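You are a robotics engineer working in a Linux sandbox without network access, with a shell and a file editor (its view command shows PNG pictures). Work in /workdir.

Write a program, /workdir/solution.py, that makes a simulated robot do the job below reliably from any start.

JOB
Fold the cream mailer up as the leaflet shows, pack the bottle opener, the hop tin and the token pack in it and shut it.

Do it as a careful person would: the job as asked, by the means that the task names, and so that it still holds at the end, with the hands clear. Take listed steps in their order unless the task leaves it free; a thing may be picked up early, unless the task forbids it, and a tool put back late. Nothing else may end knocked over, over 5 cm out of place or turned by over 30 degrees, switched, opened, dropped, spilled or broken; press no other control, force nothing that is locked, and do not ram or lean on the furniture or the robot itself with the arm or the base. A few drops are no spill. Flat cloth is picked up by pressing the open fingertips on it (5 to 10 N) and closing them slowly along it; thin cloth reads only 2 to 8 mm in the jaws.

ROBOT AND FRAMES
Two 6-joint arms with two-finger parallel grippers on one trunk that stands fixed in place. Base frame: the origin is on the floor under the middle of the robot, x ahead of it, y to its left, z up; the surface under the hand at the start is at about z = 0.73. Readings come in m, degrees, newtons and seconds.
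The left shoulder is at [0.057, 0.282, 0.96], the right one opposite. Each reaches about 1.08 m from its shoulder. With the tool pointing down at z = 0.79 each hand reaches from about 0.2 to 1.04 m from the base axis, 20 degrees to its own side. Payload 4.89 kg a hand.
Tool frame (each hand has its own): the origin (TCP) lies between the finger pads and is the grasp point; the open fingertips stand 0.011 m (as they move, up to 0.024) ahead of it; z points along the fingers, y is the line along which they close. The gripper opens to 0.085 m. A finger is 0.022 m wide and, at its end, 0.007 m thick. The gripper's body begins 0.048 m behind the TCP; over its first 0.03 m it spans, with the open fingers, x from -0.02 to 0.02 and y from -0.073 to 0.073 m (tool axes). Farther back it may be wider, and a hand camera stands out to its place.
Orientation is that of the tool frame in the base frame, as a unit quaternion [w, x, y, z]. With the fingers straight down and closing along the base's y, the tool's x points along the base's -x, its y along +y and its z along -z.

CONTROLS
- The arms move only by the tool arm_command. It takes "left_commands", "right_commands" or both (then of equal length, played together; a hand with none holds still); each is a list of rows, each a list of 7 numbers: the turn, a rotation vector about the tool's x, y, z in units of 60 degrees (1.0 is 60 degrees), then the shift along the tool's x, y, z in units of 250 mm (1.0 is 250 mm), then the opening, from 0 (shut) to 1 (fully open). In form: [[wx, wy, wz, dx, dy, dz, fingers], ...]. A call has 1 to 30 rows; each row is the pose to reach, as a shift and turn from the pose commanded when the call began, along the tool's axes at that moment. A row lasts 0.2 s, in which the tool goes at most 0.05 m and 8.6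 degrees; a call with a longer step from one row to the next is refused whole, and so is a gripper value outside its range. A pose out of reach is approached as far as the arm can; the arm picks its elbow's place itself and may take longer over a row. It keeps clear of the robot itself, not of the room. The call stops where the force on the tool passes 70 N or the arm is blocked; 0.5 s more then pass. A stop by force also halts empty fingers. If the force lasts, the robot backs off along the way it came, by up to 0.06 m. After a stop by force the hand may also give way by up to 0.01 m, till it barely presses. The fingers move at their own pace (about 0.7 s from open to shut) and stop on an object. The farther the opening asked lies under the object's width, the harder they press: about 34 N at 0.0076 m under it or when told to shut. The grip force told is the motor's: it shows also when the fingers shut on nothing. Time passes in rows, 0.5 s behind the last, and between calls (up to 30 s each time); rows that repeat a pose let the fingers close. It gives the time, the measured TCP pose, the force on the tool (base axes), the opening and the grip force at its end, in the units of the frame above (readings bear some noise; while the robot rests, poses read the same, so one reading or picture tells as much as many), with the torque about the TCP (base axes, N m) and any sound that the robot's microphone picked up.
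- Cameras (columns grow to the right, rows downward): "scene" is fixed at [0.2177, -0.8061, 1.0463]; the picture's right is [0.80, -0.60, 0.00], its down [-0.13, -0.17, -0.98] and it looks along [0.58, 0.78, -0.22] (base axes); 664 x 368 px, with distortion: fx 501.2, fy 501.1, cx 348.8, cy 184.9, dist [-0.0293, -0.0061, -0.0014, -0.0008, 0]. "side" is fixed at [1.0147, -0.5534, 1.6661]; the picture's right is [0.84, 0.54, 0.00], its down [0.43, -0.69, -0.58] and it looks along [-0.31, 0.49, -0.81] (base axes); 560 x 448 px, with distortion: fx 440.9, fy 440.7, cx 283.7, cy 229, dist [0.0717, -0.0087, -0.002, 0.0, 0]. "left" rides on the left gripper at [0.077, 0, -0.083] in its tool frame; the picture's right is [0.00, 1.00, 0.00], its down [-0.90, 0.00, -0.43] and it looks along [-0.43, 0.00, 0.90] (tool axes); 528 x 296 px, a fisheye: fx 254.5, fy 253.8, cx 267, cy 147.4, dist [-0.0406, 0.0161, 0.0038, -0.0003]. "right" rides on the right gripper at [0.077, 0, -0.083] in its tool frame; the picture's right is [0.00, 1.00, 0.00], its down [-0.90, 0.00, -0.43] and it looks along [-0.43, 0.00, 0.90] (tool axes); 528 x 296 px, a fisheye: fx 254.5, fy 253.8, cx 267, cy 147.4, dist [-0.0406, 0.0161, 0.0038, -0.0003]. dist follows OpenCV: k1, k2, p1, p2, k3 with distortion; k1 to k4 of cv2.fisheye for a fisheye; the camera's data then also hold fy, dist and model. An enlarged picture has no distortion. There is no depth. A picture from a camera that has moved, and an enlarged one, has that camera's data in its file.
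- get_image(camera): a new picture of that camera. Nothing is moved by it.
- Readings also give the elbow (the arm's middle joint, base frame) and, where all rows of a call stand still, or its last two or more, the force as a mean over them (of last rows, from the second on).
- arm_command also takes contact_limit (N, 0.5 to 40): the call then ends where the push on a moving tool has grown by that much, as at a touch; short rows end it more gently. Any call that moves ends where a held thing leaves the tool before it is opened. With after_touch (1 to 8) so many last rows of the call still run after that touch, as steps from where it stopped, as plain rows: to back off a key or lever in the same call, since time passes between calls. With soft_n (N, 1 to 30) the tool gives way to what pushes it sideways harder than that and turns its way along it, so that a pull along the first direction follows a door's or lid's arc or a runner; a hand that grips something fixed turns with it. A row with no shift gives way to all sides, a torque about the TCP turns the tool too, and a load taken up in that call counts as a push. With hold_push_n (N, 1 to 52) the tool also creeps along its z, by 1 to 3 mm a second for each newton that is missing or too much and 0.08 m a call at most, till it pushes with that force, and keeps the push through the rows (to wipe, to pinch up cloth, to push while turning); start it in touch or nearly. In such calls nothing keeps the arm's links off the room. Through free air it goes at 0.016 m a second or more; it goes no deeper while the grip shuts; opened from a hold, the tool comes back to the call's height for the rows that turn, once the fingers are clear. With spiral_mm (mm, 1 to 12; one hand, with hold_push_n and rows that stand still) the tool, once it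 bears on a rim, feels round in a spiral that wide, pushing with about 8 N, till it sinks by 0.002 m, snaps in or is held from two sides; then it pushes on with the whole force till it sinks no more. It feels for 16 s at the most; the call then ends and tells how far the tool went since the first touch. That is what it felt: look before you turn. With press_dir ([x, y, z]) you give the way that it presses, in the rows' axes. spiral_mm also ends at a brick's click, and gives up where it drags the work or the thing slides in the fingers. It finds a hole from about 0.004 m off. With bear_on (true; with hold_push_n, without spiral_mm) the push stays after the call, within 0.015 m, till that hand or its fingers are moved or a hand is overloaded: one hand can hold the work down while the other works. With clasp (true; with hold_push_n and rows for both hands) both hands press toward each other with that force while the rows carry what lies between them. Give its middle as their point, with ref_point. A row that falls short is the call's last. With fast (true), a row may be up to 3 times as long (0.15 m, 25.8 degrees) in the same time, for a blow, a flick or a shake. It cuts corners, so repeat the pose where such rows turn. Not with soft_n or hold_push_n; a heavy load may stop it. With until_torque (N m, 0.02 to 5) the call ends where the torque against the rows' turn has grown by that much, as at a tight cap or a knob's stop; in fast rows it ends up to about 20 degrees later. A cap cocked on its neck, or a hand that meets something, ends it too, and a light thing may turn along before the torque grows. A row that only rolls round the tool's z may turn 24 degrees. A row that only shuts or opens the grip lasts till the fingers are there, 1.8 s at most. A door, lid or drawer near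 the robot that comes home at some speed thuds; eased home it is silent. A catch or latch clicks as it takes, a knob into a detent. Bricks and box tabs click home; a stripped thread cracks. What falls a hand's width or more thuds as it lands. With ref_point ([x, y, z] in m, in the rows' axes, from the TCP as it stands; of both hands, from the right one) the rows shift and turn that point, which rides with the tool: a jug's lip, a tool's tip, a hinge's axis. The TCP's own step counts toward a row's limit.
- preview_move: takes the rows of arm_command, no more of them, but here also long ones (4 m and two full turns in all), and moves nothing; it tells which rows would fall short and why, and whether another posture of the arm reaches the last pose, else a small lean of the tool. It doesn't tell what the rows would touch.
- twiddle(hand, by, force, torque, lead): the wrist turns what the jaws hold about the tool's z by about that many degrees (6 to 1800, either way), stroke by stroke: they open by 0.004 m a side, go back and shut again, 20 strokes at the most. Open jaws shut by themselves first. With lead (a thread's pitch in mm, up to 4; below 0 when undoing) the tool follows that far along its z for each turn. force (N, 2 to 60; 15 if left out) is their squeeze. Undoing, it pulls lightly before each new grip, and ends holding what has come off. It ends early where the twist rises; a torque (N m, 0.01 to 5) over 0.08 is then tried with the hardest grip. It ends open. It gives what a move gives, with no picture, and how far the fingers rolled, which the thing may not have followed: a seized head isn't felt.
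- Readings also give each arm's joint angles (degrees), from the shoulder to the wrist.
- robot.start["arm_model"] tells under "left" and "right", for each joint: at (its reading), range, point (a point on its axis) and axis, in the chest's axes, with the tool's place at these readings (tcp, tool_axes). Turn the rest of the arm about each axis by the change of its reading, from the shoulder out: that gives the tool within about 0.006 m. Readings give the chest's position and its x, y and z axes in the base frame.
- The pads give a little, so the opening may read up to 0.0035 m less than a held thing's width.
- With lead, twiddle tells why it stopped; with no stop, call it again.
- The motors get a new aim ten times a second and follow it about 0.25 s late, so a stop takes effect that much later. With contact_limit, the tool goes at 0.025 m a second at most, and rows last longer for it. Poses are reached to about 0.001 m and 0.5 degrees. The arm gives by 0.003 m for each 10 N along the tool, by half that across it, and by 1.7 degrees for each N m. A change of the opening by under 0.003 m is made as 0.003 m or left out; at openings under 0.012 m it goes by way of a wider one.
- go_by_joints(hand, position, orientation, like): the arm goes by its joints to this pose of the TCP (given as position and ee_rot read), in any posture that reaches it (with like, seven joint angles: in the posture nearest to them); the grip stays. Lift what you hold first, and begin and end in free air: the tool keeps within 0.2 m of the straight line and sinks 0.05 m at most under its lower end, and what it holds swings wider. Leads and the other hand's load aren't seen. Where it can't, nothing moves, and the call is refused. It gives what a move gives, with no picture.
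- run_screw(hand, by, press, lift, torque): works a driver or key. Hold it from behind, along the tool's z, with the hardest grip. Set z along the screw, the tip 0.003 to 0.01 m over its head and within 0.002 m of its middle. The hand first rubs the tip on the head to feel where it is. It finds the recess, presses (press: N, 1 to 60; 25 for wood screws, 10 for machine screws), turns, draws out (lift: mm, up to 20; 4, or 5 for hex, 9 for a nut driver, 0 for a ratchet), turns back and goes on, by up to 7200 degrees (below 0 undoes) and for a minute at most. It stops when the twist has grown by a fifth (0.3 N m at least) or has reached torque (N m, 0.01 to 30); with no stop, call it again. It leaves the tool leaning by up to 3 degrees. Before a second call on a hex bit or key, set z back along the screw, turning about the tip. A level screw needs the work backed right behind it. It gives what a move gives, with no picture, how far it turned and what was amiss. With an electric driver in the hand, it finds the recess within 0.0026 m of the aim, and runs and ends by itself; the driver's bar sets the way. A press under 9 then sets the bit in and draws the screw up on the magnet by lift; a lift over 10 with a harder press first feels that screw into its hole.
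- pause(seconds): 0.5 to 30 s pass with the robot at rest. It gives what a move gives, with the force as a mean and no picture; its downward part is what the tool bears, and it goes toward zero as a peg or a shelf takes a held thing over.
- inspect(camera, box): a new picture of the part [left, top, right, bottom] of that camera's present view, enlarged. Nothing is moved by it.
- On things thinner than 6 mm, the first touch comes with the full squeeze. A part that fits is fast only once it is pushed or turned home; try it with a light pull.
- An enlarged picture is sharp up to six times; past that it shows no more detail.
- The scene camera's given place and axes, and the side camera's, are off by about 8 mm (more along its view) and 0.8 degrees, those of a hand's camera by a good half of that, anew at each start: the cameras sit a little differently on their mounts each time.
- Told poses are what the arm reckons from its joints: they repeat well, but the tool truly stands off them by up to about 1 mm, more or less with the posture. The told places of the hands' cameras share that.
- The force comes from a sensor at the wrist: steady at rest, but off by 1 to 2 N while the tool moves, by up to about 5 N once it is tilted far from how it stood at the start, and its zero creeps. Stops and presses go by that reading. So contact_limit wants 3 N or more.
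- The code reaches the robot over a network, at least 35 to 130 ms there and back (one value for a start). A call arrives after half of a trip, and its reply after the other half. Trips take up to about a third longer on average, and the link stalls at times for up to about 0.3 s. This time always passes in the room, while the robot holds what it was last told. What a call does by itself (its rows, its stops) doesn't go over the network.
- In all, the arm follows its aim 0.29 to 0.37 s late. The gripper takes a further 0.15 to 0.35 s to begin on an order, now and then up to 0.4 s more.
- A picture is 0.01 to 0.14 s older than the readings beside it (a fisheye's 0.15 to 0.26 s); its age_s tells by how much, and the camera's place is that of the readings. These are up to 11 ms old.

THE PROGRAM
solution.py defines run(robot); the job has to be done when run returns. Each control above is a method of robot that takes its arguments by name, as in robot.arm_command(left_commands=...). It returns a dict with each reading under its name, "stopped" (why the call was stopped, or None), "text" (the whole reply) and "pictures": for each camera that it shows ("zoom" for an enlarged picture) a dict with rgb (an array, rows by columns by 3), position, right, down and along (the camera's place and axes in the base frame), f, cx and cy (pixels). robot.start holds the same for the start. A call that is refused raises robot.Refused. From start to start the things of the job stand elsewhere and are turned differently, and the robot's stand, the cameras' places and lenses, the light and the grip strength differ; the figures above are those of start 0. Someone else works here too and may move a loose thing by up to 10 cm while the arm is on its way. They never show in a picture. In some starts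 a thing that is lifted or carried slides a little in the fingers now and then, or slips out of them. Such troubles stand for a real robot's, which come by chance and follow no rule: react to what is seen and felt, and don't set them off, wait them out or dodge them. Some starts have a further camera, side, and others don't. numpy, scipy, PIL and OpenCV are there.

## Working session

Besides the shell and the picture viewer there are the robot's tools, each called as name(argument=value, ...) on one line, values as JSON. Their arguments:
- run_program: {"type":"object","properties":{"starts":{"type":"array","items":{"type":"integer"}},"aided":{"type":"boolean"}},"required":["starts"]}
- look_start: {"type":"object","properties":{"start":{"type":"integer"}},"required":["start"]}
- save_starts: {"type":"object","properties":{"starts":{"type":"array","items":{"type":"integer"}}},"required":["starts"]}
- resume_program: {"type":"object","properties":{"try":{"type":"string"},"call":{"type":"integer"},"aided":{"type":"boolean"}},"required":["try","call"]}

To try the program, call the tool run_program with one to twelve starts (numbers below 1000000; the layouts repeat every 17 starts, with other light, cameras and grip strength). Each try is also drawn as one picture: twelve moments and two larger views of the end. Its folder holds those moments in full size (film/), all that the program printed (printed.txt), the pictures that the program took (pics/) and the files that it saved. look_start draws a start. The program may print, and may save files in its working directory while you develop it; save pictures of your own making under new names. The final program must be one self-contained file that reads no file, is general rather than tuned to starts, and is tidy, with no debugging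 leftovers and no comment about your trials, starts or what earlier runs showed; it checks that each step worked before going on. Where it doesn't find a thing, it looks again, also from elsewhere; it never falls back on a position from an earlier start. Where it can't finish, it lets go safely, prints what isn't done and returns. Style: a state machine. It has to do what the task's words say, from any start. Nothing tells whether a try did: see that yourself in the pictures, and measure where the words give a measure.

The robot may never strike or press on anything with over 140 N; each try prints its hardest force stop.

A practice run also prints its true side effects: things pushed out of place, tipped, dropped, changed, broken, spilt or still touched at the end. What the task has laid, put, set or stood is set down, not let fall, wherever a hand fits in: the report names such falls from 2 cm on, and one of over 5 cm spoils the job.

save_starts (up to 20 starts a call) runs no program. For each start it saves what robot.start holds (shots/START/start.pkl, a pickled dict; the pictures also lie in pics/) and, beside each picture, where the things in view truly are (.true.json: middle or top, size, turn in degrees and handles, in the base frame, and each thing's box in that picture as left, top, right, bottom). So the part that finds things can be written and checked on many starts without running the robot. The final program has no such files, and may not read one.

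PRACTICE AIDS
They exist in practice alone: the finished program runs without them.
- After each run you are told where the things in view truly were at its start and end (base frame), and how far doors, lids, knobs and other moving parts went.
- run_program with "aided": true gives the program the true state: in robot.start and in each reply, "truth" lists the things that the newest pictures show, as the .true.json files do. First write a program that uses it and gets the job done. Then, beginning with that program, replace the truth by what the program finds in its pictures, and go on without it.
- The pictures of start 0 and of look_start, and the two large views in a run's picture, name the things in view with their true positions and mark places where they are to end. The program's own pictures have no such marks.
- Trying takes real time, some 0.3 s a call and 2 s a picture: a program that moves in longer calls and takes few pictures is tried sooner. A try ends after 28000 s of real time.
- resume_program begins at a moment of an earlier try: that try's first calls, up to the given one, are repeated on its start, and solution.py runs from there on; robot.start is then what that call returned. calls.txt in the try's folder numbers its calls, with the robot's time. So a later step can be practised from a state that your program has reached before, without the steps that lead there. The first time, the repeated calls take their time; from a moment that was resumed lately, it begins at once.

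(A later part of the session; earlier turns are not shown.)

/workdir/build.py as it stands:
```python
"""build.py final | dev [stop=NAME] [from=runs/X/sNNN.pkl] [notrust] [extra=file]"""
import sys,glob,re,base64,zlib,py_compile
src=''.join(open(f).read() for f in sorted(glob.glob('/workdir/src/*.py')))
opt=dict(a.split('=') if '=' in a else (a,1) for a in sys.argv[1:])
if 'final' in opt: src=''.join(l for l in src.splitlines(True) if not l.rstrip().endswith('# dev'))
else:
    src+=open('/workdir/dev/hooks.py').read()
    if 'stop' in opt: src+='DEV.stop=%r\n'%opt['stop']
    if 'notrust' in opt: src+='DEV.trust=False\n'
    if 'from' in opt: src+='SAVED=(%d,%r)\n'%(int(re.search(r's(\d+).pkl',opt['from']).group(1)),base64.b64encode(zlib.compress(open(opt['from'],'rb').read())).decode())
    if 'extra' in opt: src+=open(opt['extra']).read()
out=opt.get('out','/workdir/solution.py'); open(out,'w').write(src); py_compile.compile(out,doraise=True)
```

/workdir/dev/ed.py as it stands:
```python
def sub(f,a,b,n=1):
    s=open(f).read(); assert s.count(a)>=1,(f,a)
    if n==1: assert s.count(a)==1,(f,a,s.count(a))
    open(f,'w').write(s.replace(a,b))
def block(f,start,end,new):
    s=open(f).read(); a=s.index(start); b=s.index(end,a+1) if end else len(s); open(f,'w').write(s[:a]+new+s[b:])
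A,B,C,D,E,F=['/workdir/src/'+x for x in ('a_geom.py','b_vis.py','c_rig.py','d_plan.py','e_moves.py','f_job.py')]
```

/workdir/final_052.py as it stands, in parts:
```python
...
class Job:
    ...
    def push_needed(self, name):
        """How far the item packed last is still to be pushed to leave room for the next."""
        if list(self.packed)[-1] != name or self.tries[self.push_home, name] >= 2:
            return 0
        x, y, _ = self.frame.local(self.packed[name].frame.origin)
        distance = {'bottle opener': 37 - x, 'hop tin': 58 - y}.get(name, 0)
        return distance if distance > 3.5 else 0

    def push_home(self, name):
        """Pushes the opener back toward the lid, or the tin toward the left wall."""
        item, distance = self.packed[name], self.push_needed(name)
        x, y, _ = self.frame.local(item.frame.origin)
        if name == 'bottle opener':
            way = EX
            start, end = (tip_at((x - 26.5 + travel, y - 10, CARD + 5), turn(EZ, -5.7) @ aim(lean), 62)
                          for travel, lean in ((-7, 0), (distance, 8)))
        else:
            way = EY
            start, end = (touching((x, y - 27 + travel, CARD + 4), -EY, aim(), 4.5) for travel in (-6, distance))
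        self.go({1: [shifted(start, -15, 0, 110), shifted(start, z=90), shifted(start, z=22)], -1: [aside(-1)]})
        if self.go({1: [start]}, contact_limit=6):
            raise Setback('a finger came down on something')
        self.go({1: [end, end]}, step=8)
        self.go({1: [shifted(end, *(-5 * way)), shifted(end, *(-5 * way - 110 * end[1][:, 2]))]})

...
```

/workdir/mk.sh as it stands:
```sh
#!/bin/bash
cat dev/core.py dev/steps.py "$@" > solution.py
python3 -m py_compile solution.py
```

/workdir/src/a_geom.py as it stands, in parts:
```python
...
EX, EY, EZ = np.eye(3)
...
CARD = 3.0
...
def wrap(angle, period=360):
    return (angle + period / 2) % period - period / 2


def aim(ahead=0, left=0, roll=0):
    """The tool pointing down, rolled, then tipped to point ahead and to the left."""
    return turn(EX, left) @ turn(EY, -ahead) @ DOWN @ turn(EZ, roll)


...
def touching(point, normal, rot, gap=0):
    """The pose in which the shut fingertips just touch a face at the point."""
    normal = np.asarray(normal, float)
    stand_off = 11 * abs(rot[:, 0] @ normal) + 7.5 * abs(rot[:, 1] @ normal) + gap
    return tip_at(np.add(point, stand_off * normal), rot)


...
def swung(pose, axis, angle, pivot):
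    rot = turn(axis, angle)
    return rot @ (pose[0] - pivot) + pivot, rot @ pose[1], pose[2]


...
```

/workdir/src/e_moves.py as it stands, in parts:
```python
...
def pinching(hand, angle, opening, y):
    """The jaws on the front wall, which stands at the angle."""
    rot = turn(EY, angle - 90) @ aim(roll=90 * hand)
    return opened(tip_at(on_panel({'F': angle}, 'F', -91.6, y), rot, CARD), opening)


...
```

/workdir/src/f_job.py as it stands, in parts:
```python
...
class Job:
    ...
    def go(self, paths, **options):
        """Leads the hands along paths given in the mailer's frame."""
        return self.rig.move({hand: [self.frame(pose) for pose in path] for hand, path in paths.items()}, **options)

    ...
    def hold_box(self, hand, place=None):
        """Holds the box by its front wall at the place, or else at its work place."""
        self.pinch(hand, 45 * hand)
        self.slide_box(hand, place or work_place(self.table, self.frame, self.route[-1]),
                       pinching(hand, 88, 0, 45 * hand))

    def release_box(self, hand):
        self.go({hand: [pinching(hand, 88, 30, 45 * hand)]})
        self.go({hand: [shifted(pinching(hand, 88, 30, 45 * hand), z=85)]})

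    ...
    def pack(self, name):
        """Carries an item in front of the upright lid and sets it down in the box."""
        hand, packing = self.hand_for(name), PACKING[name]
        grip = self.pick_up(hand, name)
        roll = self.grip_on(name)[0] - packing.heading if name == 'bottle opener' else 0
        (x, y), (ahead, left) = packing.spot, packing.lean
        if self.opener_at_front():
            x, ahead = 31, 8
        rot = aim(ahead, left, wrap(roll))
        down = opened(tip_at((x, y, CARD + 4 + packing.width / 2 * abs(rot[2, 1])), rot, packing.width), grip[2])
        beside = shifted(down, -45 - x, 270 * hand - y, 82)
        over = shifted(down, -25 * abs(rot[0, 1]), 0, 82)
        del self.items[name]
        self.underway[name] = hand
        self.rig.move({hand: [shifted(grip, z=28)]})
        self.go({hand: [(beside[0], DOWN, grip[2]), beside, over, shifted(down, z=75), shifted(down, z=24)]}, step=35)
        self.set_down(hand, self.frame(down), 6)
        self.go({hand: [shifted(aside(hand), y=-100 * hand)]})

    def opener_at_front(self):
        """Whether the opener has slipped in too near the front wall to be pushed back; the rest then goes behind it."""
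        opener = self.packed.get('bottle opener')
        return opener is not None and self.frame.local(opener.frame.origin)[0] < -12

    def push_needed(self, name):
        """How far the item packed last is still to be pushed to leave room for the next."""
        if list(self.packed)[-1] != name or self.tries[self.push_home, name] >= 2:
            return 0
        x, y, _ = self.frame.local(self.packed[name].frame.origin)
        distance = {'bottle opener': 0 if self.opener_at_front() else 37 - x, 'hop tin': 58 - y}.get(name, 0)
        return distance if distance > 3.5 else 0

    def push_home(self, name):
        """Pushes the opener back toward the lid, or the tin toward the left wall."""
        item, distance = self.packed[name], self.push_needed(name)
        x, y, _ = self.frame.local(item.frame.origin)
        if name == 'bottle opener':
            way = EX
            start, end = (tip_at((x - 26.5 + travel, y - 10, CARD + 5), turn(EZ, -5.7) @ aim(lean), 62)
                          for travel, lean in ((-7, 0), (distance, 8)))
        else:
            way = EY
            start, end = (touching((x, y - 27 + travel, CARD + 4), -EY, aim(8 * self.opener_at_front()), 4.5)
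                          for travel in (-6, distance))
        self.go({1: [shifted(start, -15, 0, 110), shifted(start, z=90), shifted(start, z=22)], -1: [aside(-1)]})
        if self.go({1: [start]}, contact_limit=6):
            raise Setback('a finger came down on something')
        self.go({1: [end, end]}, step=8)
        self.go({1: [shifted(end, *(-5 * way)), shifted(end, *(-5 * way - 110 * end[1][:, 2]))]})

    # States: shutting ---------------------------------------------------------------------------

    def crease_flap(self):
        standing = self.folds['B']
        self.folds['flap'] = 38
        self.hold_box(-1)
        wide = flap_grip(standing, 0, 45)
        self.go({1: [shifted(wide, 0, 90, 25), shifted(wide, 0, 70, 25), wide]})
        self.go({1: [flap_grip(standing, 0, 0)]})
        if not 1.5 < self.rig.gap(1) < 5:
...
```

```bash
cd /workdir; cat > /tmp/e.py <<'EOF'
exec(open('/workdir/dev/ed.py').read())
s=open(F).read()
a=s.index("    def opener_at_front(self):"); b=s.index("    def push_needed(self, name):")
open(F,'w').write(s[:a]+s[b:])
sub(F,"""        (x, y), (ahead, left) = packing.spot, packing.lean
        if self.opener_at_front():
            x, ahead = 31, 8
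        rot = aim(ahead, left, wrap(roll))
""","""        (x, y), rot = packing.spot, aim(*packing.lean, wrap(roll))
""")
sub(F,"{'bottle opener': 0 if self.opener_at_front() else 37 - x,","{'bottle opener': 37 - x,")
sub(F,"""            start, end = (touching((x, y - 27 + travel, CARD + 4), -EY, aim(8 * self.opener_at_front()), 4.5)
                          for travel in (-6, distance))
""","""            start, end = (touching((x, y - 27 + travel, CARD + 4), -EY, aim(), 4.5) for travel in (-6, distance))
""")
sub(F,"""        if name == 'bottle opener':
            way = EX
""","""        if name == 'bottle opener':
            if x < -10 or abs(y) > 20:
                return self.tip_box(np.array([distance, -y, 0]))
            way = EX
""")
sub(F,"""
    # States: shutting""","""
    def tip_box(self, way):
        \"\"\"Tips the box so that an item that has slipped in out of the fingers' reach slides that way.\"\"\"
        axis = np.cross(EZ, way) / np.linalg.norm(way)
        corner = np.sign(way) * (63, 105, 0)
        self.hold_box(1)
        self.go({1: [swung(pinching(1, 88, 0, 45), axis, angle, corner)
                     for angle in (10, 20, *[32] * 6, 20, 10, 0)]}, step=10, swing=3)
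        self.release_box(1)

    # States: shutting""")
EOF
python3 /tmp/e.py; for s in 482 483 485; do grep -n "===" runs/060_start$s/log.txt | grep -A1 "pack ('bottle" | tail -2;  grep -B3 "=== .* pack ('hop" runs/060_start$s/log.txt | cut -c1-150; done; ls runs/060_start482/s*.pkl
```

```text
170:=== 168 pack ('bottle opener',)
185:=== 181 pack ('hop tin',)
179 t346 look:1078 |  | 568,-9,1,0 t0 | L0,-1,0 R0,0,0 o0.0/0.0 
TRACK 0.60 (0.7s)  err 0.2 -0.6 -0.2 F=89-1 B=89+1 tR=93-8 iR=86+9
   item bottle opener err [-2.6 -3.   1.4] 0.67 [0.55] [-30.8  31.   12. ] yaw -89 tilt 0
=== 181 pack ('hop tin',)
181:=== 180 pack ('bottle opener',)
196:=== 193 pack ('hop tin',)
191 t370 look:1078 |  | 623,3,1,0 t0 | L0,0,0 R0,0,0 o0.0/0.0 
TRACK 0.58 (0.7s)  err 1.0 -0.2 -0.3 F=89+1 B=89-0 tR=94-9 iR=85+10
   item bottle opener err [-0.3 -1.7 -0.5] 0.69 [0.57] [-25.7  33.5  12. ] yaw -90 tilt 0
=== 193 pack ('hop tin',)
174:=== 171 pack ('bottle opener',)
189:=== 184 pack ('hop tin',)
182 t355 look:1078 |  | 555,-7,1,0 t0 | L0,-1,0 R0,0,0 o0.0/0.0 
TRACK 0.59 (0.7s)  err -1.0 -0.1 -0.1 F=89+0 B=89+0
   item bottle opener err [-3.5 -0.2  1.1] 0.64 [0.57] [-28.6  32.5  12. ] yaw -89 tilt 0
=== 184 pack ('hop tin',)
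runs/060_start482/s012.pkl
runs/060_start482/s026.pkl
runs/060_start482/s040.pkl
runs/060_start482/s052.pkl
runs/060_start482/s063.pkl
runs/060_start482/s085.pkl
runs/060_start482/s101.pkl
runs/060_start482/s117.pkl
runs/060_start482/s143.pkl
runs/060_start482/s168.pkl
runs/060_start482/s181.pkl
runs/060_start482/s196.pkl
runs/060_start482/s203.pkl
runs/060_start482/s218.pkl
runs/060_start482/s231.pkl
runs/060_start482/s243.pkl
runs/060_start482/s255.pkl
runs/060_start482/s277.pkl
runs/060_start482/s285.pkl
runs/060_start482/s293.pkl
```

```bash
cd /workdir; python3 build.py dev notrust from=runs/060_start482/s181.pkl && echo ok
```

```text
ok
```

resume_program(try="060_start482", call=181, aided=true)

```text
start 482: the program ran to its end; ended at 550 s after 106 calls; force stops 0; side effects: none; picture: runs/061_start482/film.png
truly, at the start (base frame, m): cream mailer middle [0.656, -0.008, 0.731], turned -102.0 degrees; bottle opener middle [0.634, 0.326, 0.739], turned -9.0 degrees; cream mailer inside top [0.66, -0.009, 0.733], turned -102.0 degrees; hop tin middle [0.783, 0.359, 0.739], turned -113.0 degrees; token pack middle [0.737, -0.275, 0.739], turned -65.0 degrees; cream mailer left inner wall middle [0.7, 0.191, 0.731], turned to 0.0 degrees (shut 90.0, open 0.0); cream mailer left wall top middle [0.692, 0.158, 0.731], turned to 0.0 degrees (shut 90.0, open 0.0); cream mailer left front ear middle [0.594, 0.136, 0.731], turned to -0.0 degrees (shut 90.0, open 0.0); cream mailer left outer wall middle [0.685, 0.124, 0.731], turned to 0.0 degrees (shut 90.0, open 0.0); cream mailer right inner wall middle [0.612, -0.207, 0.731], turned to 0.0 degrees (shut 90.0, open 0.0); cream mailer left back ear middle [0.773, 0.097, 0.731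], turned to 0.0 degrees (shut 90.0, open 0.0); cream mailer right wall top middle [0.619, -0.174, 0.731], turned to 0.0 degrees (shut 90.0, open 0.0); cream mailer right outer wall middle [0.626, -0.14, 0.731], turned to 0.0 degrees (shut 90.0, open 0.0); cream mailer right front ear middle [0.539, -0.112, 0.731], turned to -0.0 degrees (shut 90.0, open 0.0); leaflet middle [0.95, 0.337, 0.863], turned -92.0 degrees; cream mailer front wall middle [0.565, 0.012, 0.731], turned to 0.0 degrees (shut 90.0, open 0.0)
truly, at the end (base frame, m): cream mailer middle [0.566, -0.008, 0.731], turned -89.0 degrees; bottle opener middle [0.61, -0.009, 0.742], turned -93.0 degrees; cream mailer inside top [0.57, -0.008, 0.733], turned -89.0 degrees; hop tin middle [0.551, 0.05, 0.742], turned -115.0 degrees; token pack middle [0.549, -0.035, 0.742], turned -89.0 degrees; cream mailer left wall top middle [0.564, 0.092, 0.795], turned to 88.0 degrees (shut 90.0, open 0.0); cream mailer right wall top middle [0.568, -0.108, 0.794], turned to 92.2 degrees (shut 90.0, open 0.0); cream mailer right front ear middle [0.534, -0.109, 0.762], turned to 89.5 degrees (shut 90.0, open 0.0); cream mailer left front ear middle [0.53, 0.091, 0.762], turned to 89.5 degrees (shut 90.0, open 0.0); cream mailer left lid wing middle [0.565, 0.084, 0.769], turned to 90.8 degrees (shut 90.0, open 0.0); cream mailer right lid wing middle [0.568, -0.1, 0.769], turned to 90.0 degrees (shut 90.0, open 0.0); cream mailer left outer wall middle [0.564, 0.096, 0.763], turned to 89.6 degrees (shut 90.0, open 0.0); cream mailer right outer wall middle [0.568, -0.111, 0.763], turned to 89.6 degrees (shut 90.0, open 0.0); cream mailer left inner wall middle [0.564, 0.088, 0.764], turned to 91.3 degrees (shut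 90.0, open 0.0); cream mailer right inner wall middle [0.568, -0.104, 0.763], turned to 87.1 degrees (shut 90.0, open 0.0); cream mailer left back ear middle [0.598, 0.093, 0.761], turned to 89.6 degrees (shut 90.0, open 0.0)
truly, parts that move: cream mailer left inner wall turns from 90 (shut) to 0 (open) degrees: 0 at the start, 0 to 108.9 on the way, 91.3 at the end; cream mailer left wall top turns from 90 (shut) to 0 (open) degrees: 0 at the start, 0 to 99.3 on the way, 88 at the end; cream mailer left front ear turns from 90 (shut) to 0 (open) degrees: -0 at the start, -12.2 to 145.6 on the way, 89.5 at the end; cream mailer left outer wall turns from 90 (shut) to 0 (open) degrees: 0 at the start, -0.1 to 90.4 on the way, 89.6 at the end; cream mailer right inner wall turns from 90 (shut) to 0 (open) degrees: 0 at the start, -0.1 to 109.3 on the way, 87.1 at the end; cream mailer left back ear turns from 90 (shut) to 0 (open) degrees: 0 at the start, -48.5 to 146.3 on the way, 89.6 at the end; cream mailer right wall top turns from 90 (shut) to 0 (open) degrees: 0 at the start, 0 to 99.5 on the way, 92.2 at the end; cream mailer right outer wall turns from 90 (shut) to 0 (open) degrees: 0 at the start, 0 to 90.4 on the way, 89.6 at the end
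The mailer is folded, packed and shut.
```

```bash
cd /workdir; sed -n 1,40p runs/061_start482/log.txt | cut -c1-150; python3 build.py final; awk 'length>120{print FILENAME": "FNR}' solution.py; grep -n "log(\|# dev\|DEV" solution.py; python3 -m pyflakes solution.py 2>&1 | head; wc -l solution.py; cp solution.py final_062.py
```

```text
=== 181 push_home ('bottle opener',)
182 t350 pinch:1281 | F=89 B=89 eFL=90 eBL=90 oL=90 tL=88 iL=91 eFR=90 oR=90 tR=93 iR=86 | 568,-9,1,0 t0 | L0,0,0 R0,0,0 o42.0/0.0 
183 t352 pinch:1282 |  | 568,-9,3,0 t1 | L0,0,0 R0,0,0 o2.8/0.0 
184 t352 slide_box:1290 |  | 568,-9,2,0 t1 | L0,0,0 R0,0,0 o2.8/0.0 
185 t359 tip_box:1495 |  | 569,-9,5,0 t2 | L0,0,-1 R0,0,0 o2.8/0.0 
186 t360 tip_box:1495 |  | 568,-9,2,0 t1 | L0,0,0 R0,0,0 o2.8/0.0 
187 t362 release_box:1299 |  | 568,-9,1,0 t0 | L0,0,0 R0,0,0 o30.0/0.0 
188 t362 release_box:1300 |  | 568,-9,1,0 t0 | L0,0,0 R0,0,0 o30.0/0.0 
189 t366 look:1078 |  | 568,-9,1,0 t0 | L0,-1,0 R-1,0,0 o0.0/0.0 
TRACK 0.61 (0.6s)  err -0.2 -0.4 0.4 F=89-0 B=89+0 tR=93-8 iR=86+9
   item bottle opener err [-2.6 -1.4 -0.4] 0.53 [0.61] [43.7 -2.4 12. ] yaw -94 tilt 0
=== 191 pack ('hop tin',)
192 t369 pick_up:1412 | eBR=90 | 568,-9,1,0 t0 | L0,0,0 R0,0,0 o0.0/0.0 
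193 t371 spot:1401 |  | 568,-9,1,0 t0 | L0,0,0 R0,0,0 o0.0/0.0 
   item hop tin err [ 0.7 -1.6 -0. ] 0.74 [0.6]  
195 t373 pick_up:1418 |  | 568,-9,1,0 t0 | L0,0,0 R0,0,0 o82.8/0.0 
196 t374 pick_up:1419 |  | 568,-9,1,0 t0 | L0,0,0 R0,0,0 o82.8/0.0 
197 t376 pick_up:1422 |  | 568,-9,1,0 t0 | L0,0,0 R0,0,0 o54.0/0.0 
198 t377 pack:1458 |  | 568,-9,1,0 t0 | L0,0,0 R0,0,0 o54.0/0.0 
199 t382 pack:1459 |  | 568,-9,1,0 t0 | L0,0,0 R0,0,0 o54.0/0.0 
200 t384 set_down:1433 |  | 568,-9,1,0 t0 | L0,0,0 R0,0,0 o54.0/0.0 stopped in row 1 (left hand): the force on the tool changed by as much as was aske
   set down -0.4
201 t385 set_down:1437 |  | 568,-9,1,0 t0 | L0,0,0 R0,0,0 o60.4/0.0 
202 t386 set_down:1438 |  | 568,-9,1,0 t0 | L0,0,-1 R0,0,0 o60.4/0.0 
203 t388 pack:1461 |  | 568,-9,1,0 t0 | L0,0,0 R0,0,0 o0.0/0.0 
204 t390 look:1078 |  | 568,-9,1,0 t0 | L0,0,0 R-1,0,0 o0.0/0.0 
TRACK 0.60 (0.7s)  err 0.1 -0.4 0.4 F=89-1 B=89+0 tR=93-8 iR=86+9
   item bottle opener err [-2.4 -0.9 -0.5] 0.65 [0.63] [43.4 -2.4 12. ] yaw -94 tilt 0
   item hop tin err [-1.3 -0.7 -0. ] 0.73 [0.66] [-16.3  33.1  12. ] yaw -114 tilt 0
=== 206 push_home ('hop tin',)
207 t394 push_home:1484 |  | 568,-9,1,0 t0 | L0,0,0 R-1,0,0 o0.0/0.0 
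208 t395 push_home:1485 |  | 568,-9,1,0 t0 | L0,0,0 R0,0,0 o0.0/0.0 
209 t397 push_home:1487 |  | 568,-9,1,0 t0 | L0,0,0 R0,0,0 o0.0/0.0 
210 t398 push_home:1488 |  | 568,-9,1,0 t0 | L0,0,-1 R0,0,0 o0.0/0.0 
211 t400 look:1078 |  | 568,-9,1,0 t0 | L0,0,0 R0,0,0 o0.0/0.0 
TRACK 0.62 (0.6s)  err 0.3 -0.3 0.3 F=89-1 B=89+0 tR=93-8 iR=86+9
   item bottle opener err [-2.4 -2.6 -0.4] 0.59 [0.65] [43.2 -2.4 12. ] yaw -94 tilt 0
   item hop tin err [-1.7 -0.6 -0. ] 0.70 [0.63] [-15.5  57.9  12. ] yaw -115 tilt 0
=== 213 pack ('token pack',)
214 t403 pick_up:1412 |  | 568,-9,1,0 t0 | L0,0,0 R0,0,0 o0.0/0.0 
243:        self.colour = np.log(cv2.GaussianBlur(picture['rgb'].astype(np.float32), (0, 0), 0.6) + 10)
python3.13: No module named pyflakes
1564 solution.py
```

run_program(starts=[493,494,495,496,497,503,504,505,506,507,508,509])

```text
start 493: the program ran to its end; ended at 575 s after 288 calls; force stops 0; side effects: none; picture: runs/062_start493/film.png
truly, at the start (base frame, m): cream mailer middle [0.806, -0.091, 0.731], turned 43.0 degrees; bottle opener middle [0.862, 0.229, 0.739], turned -94.0 degrees; cream mailer inside top [0.803, -0.088, 0.733], turned 43.0 degrees; hop tin middle [0.66, 0.359, 0.739], turned -175.0 degrees; token pack middle [0.735, -0.421, 0.739], turned 179.0 degrees; cream mailer left inner wall middle [0.656, -0.229, 0.731], turned to 0.0 degrees (shut 90.0, open 0.0); cream mailer left wall top middle [0.681, -0.206, 0.731], turned to 0.0 degrees (shut 90.0, open 0.0); cream mailer tuck flap middle [0.622, 0.109, 0.731], turned to -0.0 degrees (shut 90.0, open 0.0); cream mailer left outer wall middle [0.707, -0.183, 0.731], turned to 0.0 degrees (shut 90.0, open 0.0); cream mailer left front ear middle [0.774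, -0.245, 0.731], turned to -0.0 degrees (shut 90.0, open 0.0); cream mailer right lid wing middle [0.766, 0.123, 0.731], turned to 0.0 degrees (shut 90.0, open 0.0); cream mailer left back ear middle [0.65, -0.11, 0.731], turned to 0.0 degrees (shut 90.0, open 0.0); cream mailer lid middle [0.681, 0.045, 0.731], turned to -0.0 degrees (shut 90.0, open 0.0); cream mailer right back ear middle [0.838, 0.062, 0.731], turned to 0.0 degrees (shut 90.0, open 0.0)
truly, at the end (base frame, m): cream mailer middle [0.612, -0.085, 0.731], turned -88.0 degrees; bottle opener middle [0.651, -0.083, 0.742], turned -89.0 degrees; cream mailer inside top [0.616, -0.085, 0.733], turned -88.0 degrees; hop tin middle [0.593, -0.028, 0.742], turned -169.0 degrees; token pack middle [0.593, -0.113, 0.742], turned 92.0 degrees; cream mailer left wall top middle [0.608, 0.015, 0.795], turned to 82.5 degrees (shut 90.0, open 0.0); cream mailer right wall top middle [0.615, -0.185, 0.795], turned to 88.2 degrees (shut 90.0, open 0.0); cream mailer right front ear middle [0.581, -0.187, 0.762], turned to 89.5 degrees (shut 90.0, open 0.0); cream mailer left front ear middle [0.574, 0.014, 0.762], turned to 89.5 degrees (shut 90.0, open 0.0); cream mailer right lid wing middle [0.615, -0.176, 0.769], turned to 92.1 degrees (shut 90.0, open 0.0); cream mailer left lid wing middle [0.609, 0.006, 0.769], turned to 90.9 degrees (shut 90.0, open 0.0); cream mailer left outer wall middle [0.608, 0.018, 0.763], turned to 89.6 degrees (shut 90.0, open 0.0); cream mailer right outer wall middle [0.615, -0.189, 0.763], turned to 89.6 degrees (shut 90.0, open 0.0); cream mailer left inner wall middle [0.608, 0.011, 0.764], turned to 96.8 degrees (shut 90.0, open 0.0); cream mailer right inner wall middle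 [0.615, -0.182, 0.764], turned to 91.1 degrees (shut 90.0, open 0.0); cream mailer left back ear middle [0.641, 0.016, 0.761], turned to 89.6 degrees (shut 90.0, open 0.0)
truly, parts that move: cream mailer left inner wall turns from 90 (shut) to 0 (open) degrees: 0 at the start, 0 to 109.4 on the way, 96.8 at the end; cream mailer left wall top turns from 90 (shut) to 0 (open) degrees: 0 at the start, -0.3 to 99.4 on the way, 82.5 at the end; cream mailer tuck flap turns from 90 (shut) to 0 (open) degrees: -0 at the start, -0 to 116.7 on the way, 88.5 at the end; cream mailer left outer wall turns from 90 (shut) to 0 (open) degrees: 0 at the start, -0.1 to 90.4 on the way, 89.6 at the end; cream mailer left front ear turns from 90 (shut) to 0 (open) degrees: -0 at the start, -12.5 to 142.6 on the way, 89.5 at the end; cream mailer right lid wing turns from 90 (shut) to 0 (open) degrees: 0 at the start, 0 to 162 on the way, 92.1 at the end; cream mailer left back ear turns from 90 (shut) to 0 (open) degrees: 0 at the start, -48.9 to 145.8 on the way, 89.6 at the end; cream mailer lid turns from 90 (shut) to 0 (open) degrees: -0 at the start, -5.8 to 91.1 on the way, 91.1 at the end
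The mailer is folded, packed and shut.

start 494: the program ran to its end; ended at 517 s after 272 calls; force stops 0; side effects: none; picture: runs/062_start494/film.png
truly, at the start (base frame, m): cream mailer middle [0.666, 0.11, 0.731], turned -88.0 degrees; bottle opener middle [0.716, 0.437, 0.739], turned 91.0 degrees; cream mailer inside top [0.67, 0.11, 0.733], turned -88.0 degrees; hop tin middle [0.805, 0.394, 0.739], turned -58.0 degrees; token pack middle [0.705, -0.196, 0.739], turned -145.0 degrees; cream mailer right front ear middle [0.578, -0.02, 0.731], turned to -0.0 degrees (shut 90.0, open 0.0); cream mailer left inner wall middle [0.66, 0.314, 0.731], turned to 0.0 degrees (shut 90.0, open 0.0); cream mailer right inner wall middle [0.672, -0.095, 0.731], turned to 0.0 degrees (shut 90.0, open 0.0); cream mailer left wall top middle [0.661, 0.279, 0.731], turned to 0.0 degrees (shut 90.0, open 0.0); cream mailer right wall top middle [0.671, -0.06, 0.731], turned to 0.0 degrees (shut 90.0, open 0.0); cream mailer left front ear middle [0.57, 0.234, 0.731], turned to -0.0 degrees (shut 90.0, open 0.0); cream mailer right outer wall middle [0.67, -0.025, 0.731], turned to 0.0 degrees (shut 90.0, open 0.0); cream mailer left outer wall middle [0.662, 0.245, 0.731], turned to 0.0 degrees (shut 90.0, open 0.0); cream mailer front wall middle [0.573, 0.107, 0.731], turned to 0.0 degrees (shut 90.0, open 0.0); cream mailer right back ear middle [0.761, -0.015, 0.731], turned to 0.0 degrees (shut 90.0, open 0.0); cream mailer left back ear middle [0.754, 0.24, 0.731], turned to 0.0 degrees (shut 90.0, open 0.0)
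truly, at the end (base frame, m): cream mailer middle [0.608, 0.003, 0.731], turned -90.0 degrees; bottle opener middle [0.647, 0.004, 0.742], turned -90.0 degrees; hop tin middle [0.594, 0.062, 0.742], turned -62.0 degrees; token pack middle [0.591, -0.023, 0.742], turned -90.0 degrees; cream mailer left wall top middle [0.608, 0.103, 0.795], turned to 87.9 degrees (shut 90.0, open 0.0); cream mailer right wall top middle [0.609, -0.097, 0.795], turned to 85.4 degrees (shut 90.0, open 0.0); cream mailer left front ear middle [0.573, 0.103, 0.762], turned to 89.5 degrees (shut 90.0, open 0.0); cream mailer left lid wing middle [0.608, 0.094, 0.769], turned to 92.3 degrees (shut 90.0, open 0.0); cream mailer right lid wing middle [0.61, -0.088, 0.769], turned to 91.7 degrees (shut 90.0, open 0.0); cream mailer left outer wall middle [0.608, 0.107, 0.763], turned to 89.6 degrees (shut 90.0, open 0.0); cream mailer right outer wall middle [0.609, -0.1, 0.763], turned to 89.6 degrees (shut 90.0, open 0.0); cream mailer left inner wall middle [0.608, 0.1, 0.764], turned to 91.5 degrees (shut 90.0, open 0.0); cream mailer right inner wall middle [0.609, -0.093, 0.764], turned to 93.9 degrees (shut 90.0, open 0.0); cream mailer left back ear middle [0.641, 0.104, 0.761], turned to 89.6 degrees (shut 90.0, open 0.0); cream mailer right back ear middle [0.643, -0.097, 0.761], turned to 89.6 degrees (shut 90.0, open 0.0); cream mailer lid middle [0.609, 0.003, 0.792], turned to 91.2 degrees (shut 90.0, open 0.0)
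truly, parts that move: cream mailer right front ear turns from 90 (shut) to 0 (open) degrees: -0 at the start, -10.9 to 141.9 on the way, 89.5 at the end; cream mailer left inner wall turns from 90 (shut) to 0 (open) degrees: 0 at the start, 0 to 105.6 on the way, 91.5 at the end; cream mailer right inner wall turns from 90 (shut) to 0 (open) degrees: 0 at the start, 0 to 107.8 on the way, 93.9 at the end; cream mailer left wall top turns from 90 (shut) to 0 (open) degrees: 0 at the start, -0.3 to 98.7 on the way, 87.9 at the end; cream mailer right wall top turns from 90 (shut) to 0 (open) degrees: 0 at the start, 0 to 99.6 on the way, 85.4 at the end; cream mailer left front ear turns from 90 (shut) to 0 (open) degrees: -0 at the start, -10.9 to 143.8 on the way, 89.5 at the end; cream mailer right outer wall turns from 90 (shut) to 0 (open) degrees: 0 at the start, 0 to 90.4 on the way, 89.6 at the end; cream mailer left outer wall turns from 90 (shut) to 0 (open) degrees: 0 at the start, -0.1 to 90.4 on the way, 89.6 at the end
The mailer is folded, packed and shut.

start 495: the program ran to its end; ended at 608 s after 300 calls; force stops 0; side effects: none; picture: runs/062_start495/film.png
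truly, at the start (base frame, m): cream mailer middle [0.74, 0.153, 0.731], turned 63.0 degrees; bottle opener middle [0.65, 0.462, 0.739], turned -67.0 degrees; cream mailer inside top [0.736, 0.155, 0.733], turned 63.0 degrees; hop tin middle [0.837, 0.443, 0.739], turned -170.0 degrees; token pack middle [0.97, -0.199, 0.739], turned -109.0 degrees; cream mailer tuck flap middle [0.496, 0.275, 0.731], turned to -0.0 degrees (shut 90.0, open 0.0); cream mailer right lid wing middle [0.626, 0.339, 0.731], turned to 0.0 degrees (shut 90.0, open 0.0); cream mailer left inner wall middle [0.649, -0.03, 0.731], turned to 0.0 degrees (shut 90.0, open 0.0); cream mailer lid middle [0.575, 0.235, 0.731], turned to -0.0 degrees (shut 90.0, open 0.0); cream mailer left wall top middle [0.664, 0.001, 0.731], turned to 0.0 degrees (shut 90.0, open 0.0); cream mailer left outer wall middle [0.68, 0.032, 0.731], turned to 0.0 degrees (shut 90.0, open 0.0); cream mailer left back ear middle [0.601, 0.08, 0.731], turned to 0.0 degrees (shut 90.0, open 0.0); cream mailer left lid wing middle [0.523, 0.133, 0.731], turned to 0.0 degrees (shut 90.0, open 0.0); cream mailer right back ear middle [0.715, 0.308, 0.731], turned to 0.0 degrees (shut 90.0, open 0.0); cream mailer left front ear middle [0.765, -0.002, 0.731], turned to -0.0 degrees (shut 90.0, open 0.0); cream mailer back wall middle [0.657, 0.195, 0.731], turned to -0.0 degrees (shut 90.0, open 0.0)
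truly, at the end (base frame, m): cream mailer middle [0.665, -0.017, 0.731], turned -89.0 degrees; bottle opener middle [0.703, -0.016, 0.742], turned -90.0 degrees; cream mailer inside top [0.669, -0.017, 0.733], turned -89.0 degrees; hop tin middle [0.647, 0.043, 0.742], turned -169.0 degrees; token pack middle [0.647, -0.043, 0.742], turned -90.0 degrees; cream mailer left wall top middle [0.664, 0.083, 0.795], turned to 87.5 degrees (shut 90.0, open 0.0); cream mailer right wall top middle [0.666, -0.118, 0.795], turned to 89.6 degrees (shut 90.0, open 0.0); cream mailer right front ear middle [0.632, -0.118, 0.762], turned to 89.5 degrees (shut 90.0, open 0.0); cream mailer left front ear middle [0.629, 0.082, 0.762], turned to 89.5 degrees (shut 90.0, open 0.0); cream mailer left lid wing middle [0.664, 0.074, 0.769], turned to 91.1 degrees (shut 90.0, open 0.0); cream mailer right lid wing middle [0.666, -0.109, 0.769], turned to 92.2 degrees (shut 90.0, open 0.0); cream mailer left outer wall middle [0.664, 0.086, 0.763], turned to 89.6 degrees (shut 90.0, open 0.0); cream mailer right outer wall middle [0.666, -0.121, 0.763], turned to 89.6 degrees (shut 90.0, open 0.0); cream mailer left inner wall middle [0.664, 0.079, 0.764], turned to 91.9 degrees (shut 90.0, open 0.0); cream mailer right inner wall middle [0.666, -0.114, 0.764], turned to 89.7 degrees (shut 90.0, open 0.0); cream mailer left back ear middle [0.697, 0.083, 0.761], turned to 89.6 degrees (shut 90.0, open 0.0)
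truly, parts that move: cream mailer tuck flap turns from 90 (shut) to 0 (open) degrees: -0 at the start, -0 to 114.4 on the way, 88.5 at the end; cream mailer right lid wing turns from 90 (shut) to 0 (open) degrees: 0 at the start, 0 to 165.6 on the way, 92.2 at the end; cream mailer left inner wall turns from 90 (shut) to 0 (open) degrees: 0 at the start, 0 to 109.3 on the way, 91.9 at the end; cream mailer lid turns from 90 (shut) to 0 (open) degrees: -0 at the start, -6.2 to 91.1 on the way, 91.1 at the end; cream mailer left wall top turns from 90 (shut) to 0 (open) degrees: 0 at the start, -0.9 to 97.9 on the way, 87.5 at the end; cream mailer left outer wall turns from 90 (shut) to 0 (open) degrees: 0 at the start, 0 to 90.4 on the way, 89.6 at the end; cream mailer left back ear turns from 90 (shut) to 0 (open) degrees: 0 at the start, -39.5 to 146.2 on the way, 89.6 at the end; cream mailer left lid wing turns from 90 (shut) to 0 (open) degrees: 0 at the start, 0 to 161 on the way, 91.1 at the end
The mailer is folded, packed and shut.

start 496: the program ran to its end; ended at 597 s after 319 calls; force stops 0; side effects: none; picture: runs/062_start496/film.png
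truly, at the start (base frame, m): cream mailer middle [0.56, -0.003, 0.731], turned 42.0 degrees; bottle opener middle [0.562, 0.434, 0.739], turned -75.0 degrees; cream mailer inside top [0.557, 0.0, 0.733], turned 42.0 degrees; hop tin middle [0.674, 0.498, 0.739], turned 59.0 degrees; token pack middle [0.629, -0.288, 0.739], turned -67.0 degrees; cream mailer left front ear middle [0.528, -0.156, 0.731], turned to -0.0 degrees (shut 90.0, open 0.0); cream mailer front wall middle [0.623, -0.071, 0.731], turned to 0.0 degrees (shut 90.0, open 0.0); cream mailer left outer wall middle [0.46, -0.094, 0.731], turned to 0.0 degrees (shut 90.0, open 0.0); cream mailer left wall top middle [0.435, -0.117, 0.731], turned to 0.0 degrees (shut 90.0, open 0.0); cream mailer left inner wall middle [0.409, -0.14, 0.731], turned to 0.0 degrees (shut 90.0, open 0.0); cream mailer left back ear middle [0.404, -0.021, 0.731], turned to 0.0 degrees (shut 90.0, open 0.0); leaflet middle [0.92, 0.359, 0.863], turned -88.0 degrees; cream mailer back wall middle [0.497, 0.066, 0.731], turned to -0.0 degrees (shut 90.0, open 0.0); cream mailer right front ear middle [0.716, 0.016, 0.731], turned to -0.0 degrees (shut 90.0, open 0.0); cream mailer right lid wing middle [0.52, 0.212, 0.731], turned to 0.0 degrees (shut 90.0, open 0.0); cream mailer right outer wall middle [0.66, 0.088, 0.731], turned to 0.0 degrees (shut 90.0, open 0.0)
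truly, at the end (base frame, m): cream mailer middle [0.547, -0.045, 0.731], turned -89.0 degrees; bottle opener middle [0.584, -0.043, 0.742], turned -89.0 degrees; cream mailer inside top [0.551, -0.045, 0.733], turned -89.0 degrees; hop tin middle [0.526, 0.013, 0.742], turned 64.0 degrees; token pack middle [0.527, -0.073, 0.742], turned -89.0 degrees; cream mailer left wall top middle [0.545, 0.055, 0.795], turned to 86.4 degrees (shut 90.0, open 0.0); cream mailer right wall top middle [0.549, -0.146, 0.795], turned to 86.5 degrees (shut 90.0, open 0.0); cream mailer right front ear middle [0.514, -0.146, 0.762], turned to 89.5 degrees (shut 90.0, open 0.0); cream mailer left front ear middle [0.511, 0.054, 0.762], turned to 89.5 degrees (shut 90.0, open 0.0); cream mailer left lid wing middle [0.546, 0.046, 0.769], turned to 90.8 degrees (shut 90.0, open 0.0); cream mailer right lid wing middle [0.549, -0.137, 0.769], turned to 91.7 degrees (shut 90.0, open 0.0); cream mailer left outer wall middle [0.545, 0.058, 0.763], turned to 89.6 degrees (shut 90.0, open 0.0); cream mailer right outer wall middle [0.549, -0.149, 0.763], turned to 89.6 degrees (shut 90.0, open 0.0); cream mailer left inner wall middle [0.545, 0.051, 0.764], turned to 92.9 degrees (shut 90.0, open 0.0); cream mailer right inner wall middle [0.548, -0.142, 0.764], turned to 92.9 degrees (shut 90.0, open 0.0); cream mailer left back ear middle [0.579, 0.055, 0.761], turned to 89.6 degrees (shut 90.0, open 0.0)
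truly, parts that move: cream mailer left front ear turns from 90 (shut) to 0 (open) degrees: -0 at the start, -9.5 to 143.1 on the way, 89.5 at the end; cream mailer front wall turns from 90 (shut) to 0 (open) degrees: 0 at the start, 0 to 139.4 on the way, 89.3 at the end; cream mailer left outer wall turns from 90 (shut) to 0 (open) degrees: 0 at the start, -0.1 to 90.4 on the way, 89.6 at the end; cream mailer left wall top turns from 90 (shut) to 0 (open) degrees: 0 at the start, -0.6 to 99.1 on the way, 86.4 at the end; cream mailer left inner wall turns from 90 (shut) to 0 (open) degrees: 0 at the start, 0 to 109.9 on the way, 92.9 at the end; cream mailer left back ear turns from 90 (shut) to 0 (open) degrees: 0 at the start, -47.1 to 147.4 on the way, 89.6 at the end; cream mailer back wall turns from 90 (shut) to 0 (open) degrees: -0 at the start, -0.4 to 152.8 on the way, 91 at the end; cream mailer right front ear turns from 90 (shut) to 0 (open) degrees: -0 at the start, -9.5 to 144.3 on the way, 89.5 at the end
pack ['bottle opener']: stopped in row 10 (left hand): the held thing left the tool; the commanded pose is now the measured one
The mailer is folded, packed and shut.

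start 497: the program ran to its end; ended at 435 s after 208 calls; force stops 0; side effects: none; picture: runs/062_start497/film.png
truly, at the start (base frame, m): cream mailer middle [0.79, 0.267, 0.731], turned 152.0 degrees; bottle opener middle [0.807, 0.57, 0.739], turned -4.0 degrees; cream mailer inside top [0.788, 0.263, 0.733], turned 152.0 degrees; hop tin middle [0.845, 0.477, 0.739], turned 173.0 degrees; token pack middle [0.887, -0.203, 0.739], turned 37.0 degrees; cream mailer tuck flap middle [0.664, 0.025, 0.731], turned to -0.0 degrees (shut 90.0, open 0.0); cream mailer right lid wing middle [0.601, 0.156, 0.731], turned to 0.0 degrees (shut 90.0, open 0.0); cream mailer lid middle [0.704, 0.103, 0.731], turned to -0.0 degrees (shut 90.0, open 0.0); cream mailer right inner wall middle [0.609, 0.361, 0.731], turned to 0.0 degrees (shut 90.0, open 0.0); cream mailer right wall top middle [0.639, 0.345, 0.731], turned to 0.0 degrees (shut 90.0, open 0.0); cream mailer right front ear middle [0.719, 0.407, 0.731], turned to -0.0 degrees (shut 90.0, open 0.0); cream mailer right outer wall middle [0.67, 0.329, 0.731], turned to 0.0 degrees (shut 90.0, open 0.0); cream mailer left lid wing middle [0.806, 0.049, 0.731], turned to 0.0 degrees (shut 90.0, open 0.0); cream mailer right back ear middle [0.634, 0.244, 0.731], turned to 0.0 degrees (shut 90.0, open 0.0); cream mailer back wall middle [0.746, 0.184, 0.731], turned to -0.0 degrees (shut 90.0, open 0.0); cream mailer front wall middle [0.832, 0.349, 0.731], turned to 0.0 degrees (shut 90.0, open 0.0)
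truly, at the end (base frame, m): cream mailer middle [0.679, 0.0, 0.731], turned -90.0 degrees; bottle opener middle [0.807, 0.57, 0.739], turned -4.0 degrees; cream mailer inside top [0.683, 0.0, 0.733], turned -90.0 degrees; hop tin middle [0.845, 0.477, 0.739], turned 173.0 degrees; token pack middle [0.885, -0.353, 0.739], turned 37.0 degrees; cream mailer right lid wing middle [0.745, -0.115, 0.855], turned to 0.0 degrees (shut 90.0, open 0.0); cream mailer left lid wing middle [0.744, 0.116, 0.855], turned to 1.4 degrees (shut 90.0, open 0.0); cream mailer left inner wall middle [0.68, 0.125, 0.797], turned to 50.1 degrees (shut 90.0, open 0.0); cream mailer tuck flap middle [0.747, 0.0, 0.942], turned to 0.5 degrees (shut 90.0, open 0.0); cream mailer left wall top middle [0.68, 0.151, 0.776], turned to 55.7 degrees (shut 90.0, open 0.0); cream mailer right front ear middle [0.642, -0.103, 0.764], turned to 82.3 degrees (shut 90.0, open 0.0); cream mailer left front ear middle [0.642, 0.103, 0.764], turned to 83.6 degrees (shut 90.0, open 0.0); cream mailer left outer wall middle [0.68, 0.128, 0.752], turned to 40.9 degrees (shut 90.0, open 0.0); cream mailer lid middle [0.745, 0.0, 0.854], turned to 0.5 degrees (shut 90.0, open 0.0); cream mailer right back ear middle [0.715, -0.104, 0.763], turned to 80.7 degrees (shut 90.0, open 0.0); cream mailer left back ear middle [0.715, 0.103, 0.763], turned to 83.8 degrees (shut 90.0, open 0.0)
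truly, parts that move: cream mailer tuck flap turns from 90 (shut) to 0 (open) degrees: -0 at the start, -0 to 0.7 on the way, 0.5 at the end; cream mailer right lid wing turns from 90 (shut) to 0 (open) degrees: 0 at the start, 0 to 0 on the way, 0 at the end; cream mailer lid turns from 90 (shut) to 0 (open) degrees: -0 at the start, -0.1 to 7.7 on the way, 0.5 at the end; cream mailer right inner wall turns from 90 (shut) to 0 (open) degrees: 0 at the start, 0 to 1 on the way, 1 at the end; cream mailer right wall top turns from 90 (shut) to 0 (open) degrees: 0 at the start, 0 to 1.3 on the way, 1.2 at the end; cream mailer right front ear turns from 90 (shut) to 0 (open) degrees: -0 at the start, -13.6 to 145.1 on the way, 82.3 at the end; cream mailer right outer wall turns from 90 (shut) to 0 (open) degrees: 0 at the start, 0 to 3.5 on the way, 0.4 at the end; cream mailer left lid wing turns from 90 (shut) to 0 (open) degrees: 0 at the start, 0 to 1.6 on the way, 1.4 at the end
roll_side_wall [1]: the tabs did not click home
roll_side_wall [1]: the inner wall jams
roll_side_wall [1]: the inner wall jams
Not done: folding the mailer, packing the bottle opener, packing the hop tin, packing the token pack, shutting the lid

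start 503: the program ran to its end; ended at 589 s after 313 calls; force stops 0; side effects: none; picture: runs/062_start503/film.png
truly, at the start (base frame, m): cream mailer middle [0.541, 0.013, 0.731], turned -143.0 degrees; bottle opener middle [0.64, 0.315, 0.739], turned 101.0 degrees; cream mailer inside top [0.544, 0.01, 0.733], turned -143.0 degrees; hop tin middle [0.412, 0.289, 0.739], turned 101.0 degrees; token pack middle [0.595, -0.328, 0.739], turned 28.0 degrees; cream mailer tuck flap middle [0.706, -0.204, 0.731], turned to -0.0 degrees (shut 90.0, open 0.0); cream mailer lid middle [0.653, -0.134, 0.731], turned to -0.0 degrees (shut 90.0, open 0.0); cream mailer right lid wing middle [0.562, -0.205, 0.731], turned to 0.0 degrees (shut 90.0, open 0.0); leaflet middle [0.887, 0.227, 0.863], turned -91.0 degrees; cream mailer left lid wing middle [0.746, -0.065, 0.731], turned to 0.0 degrees (shut 90.0, open 0.0); cream mailer back wall middle [0.598, -0.061, 0.731], turned to -0.0 degrees (shut 90.0, open 0.0); cream mailer right back ear middle [0.496, -0.137, 0.731], turned to 0.0 degrees (shut 90.0, open 0.0); beer mat carton middle [0.95, -0.47, 0.757], turned -81.0 degrees; cream mailer left front ear middle [0.587, 0.163, 0.731], turned to -0.0 degrees (shut 90.0, open 0.0); cream mailer left inner wall middle [0.704, 0.137, 0.731], turned to 0.0 degrees (shut 90.0, open 0.0); cream mailer left back ear middle [0.698, 0.017, 0.731], turned to 0.0 degrees (shut 90.0, open 0.0)
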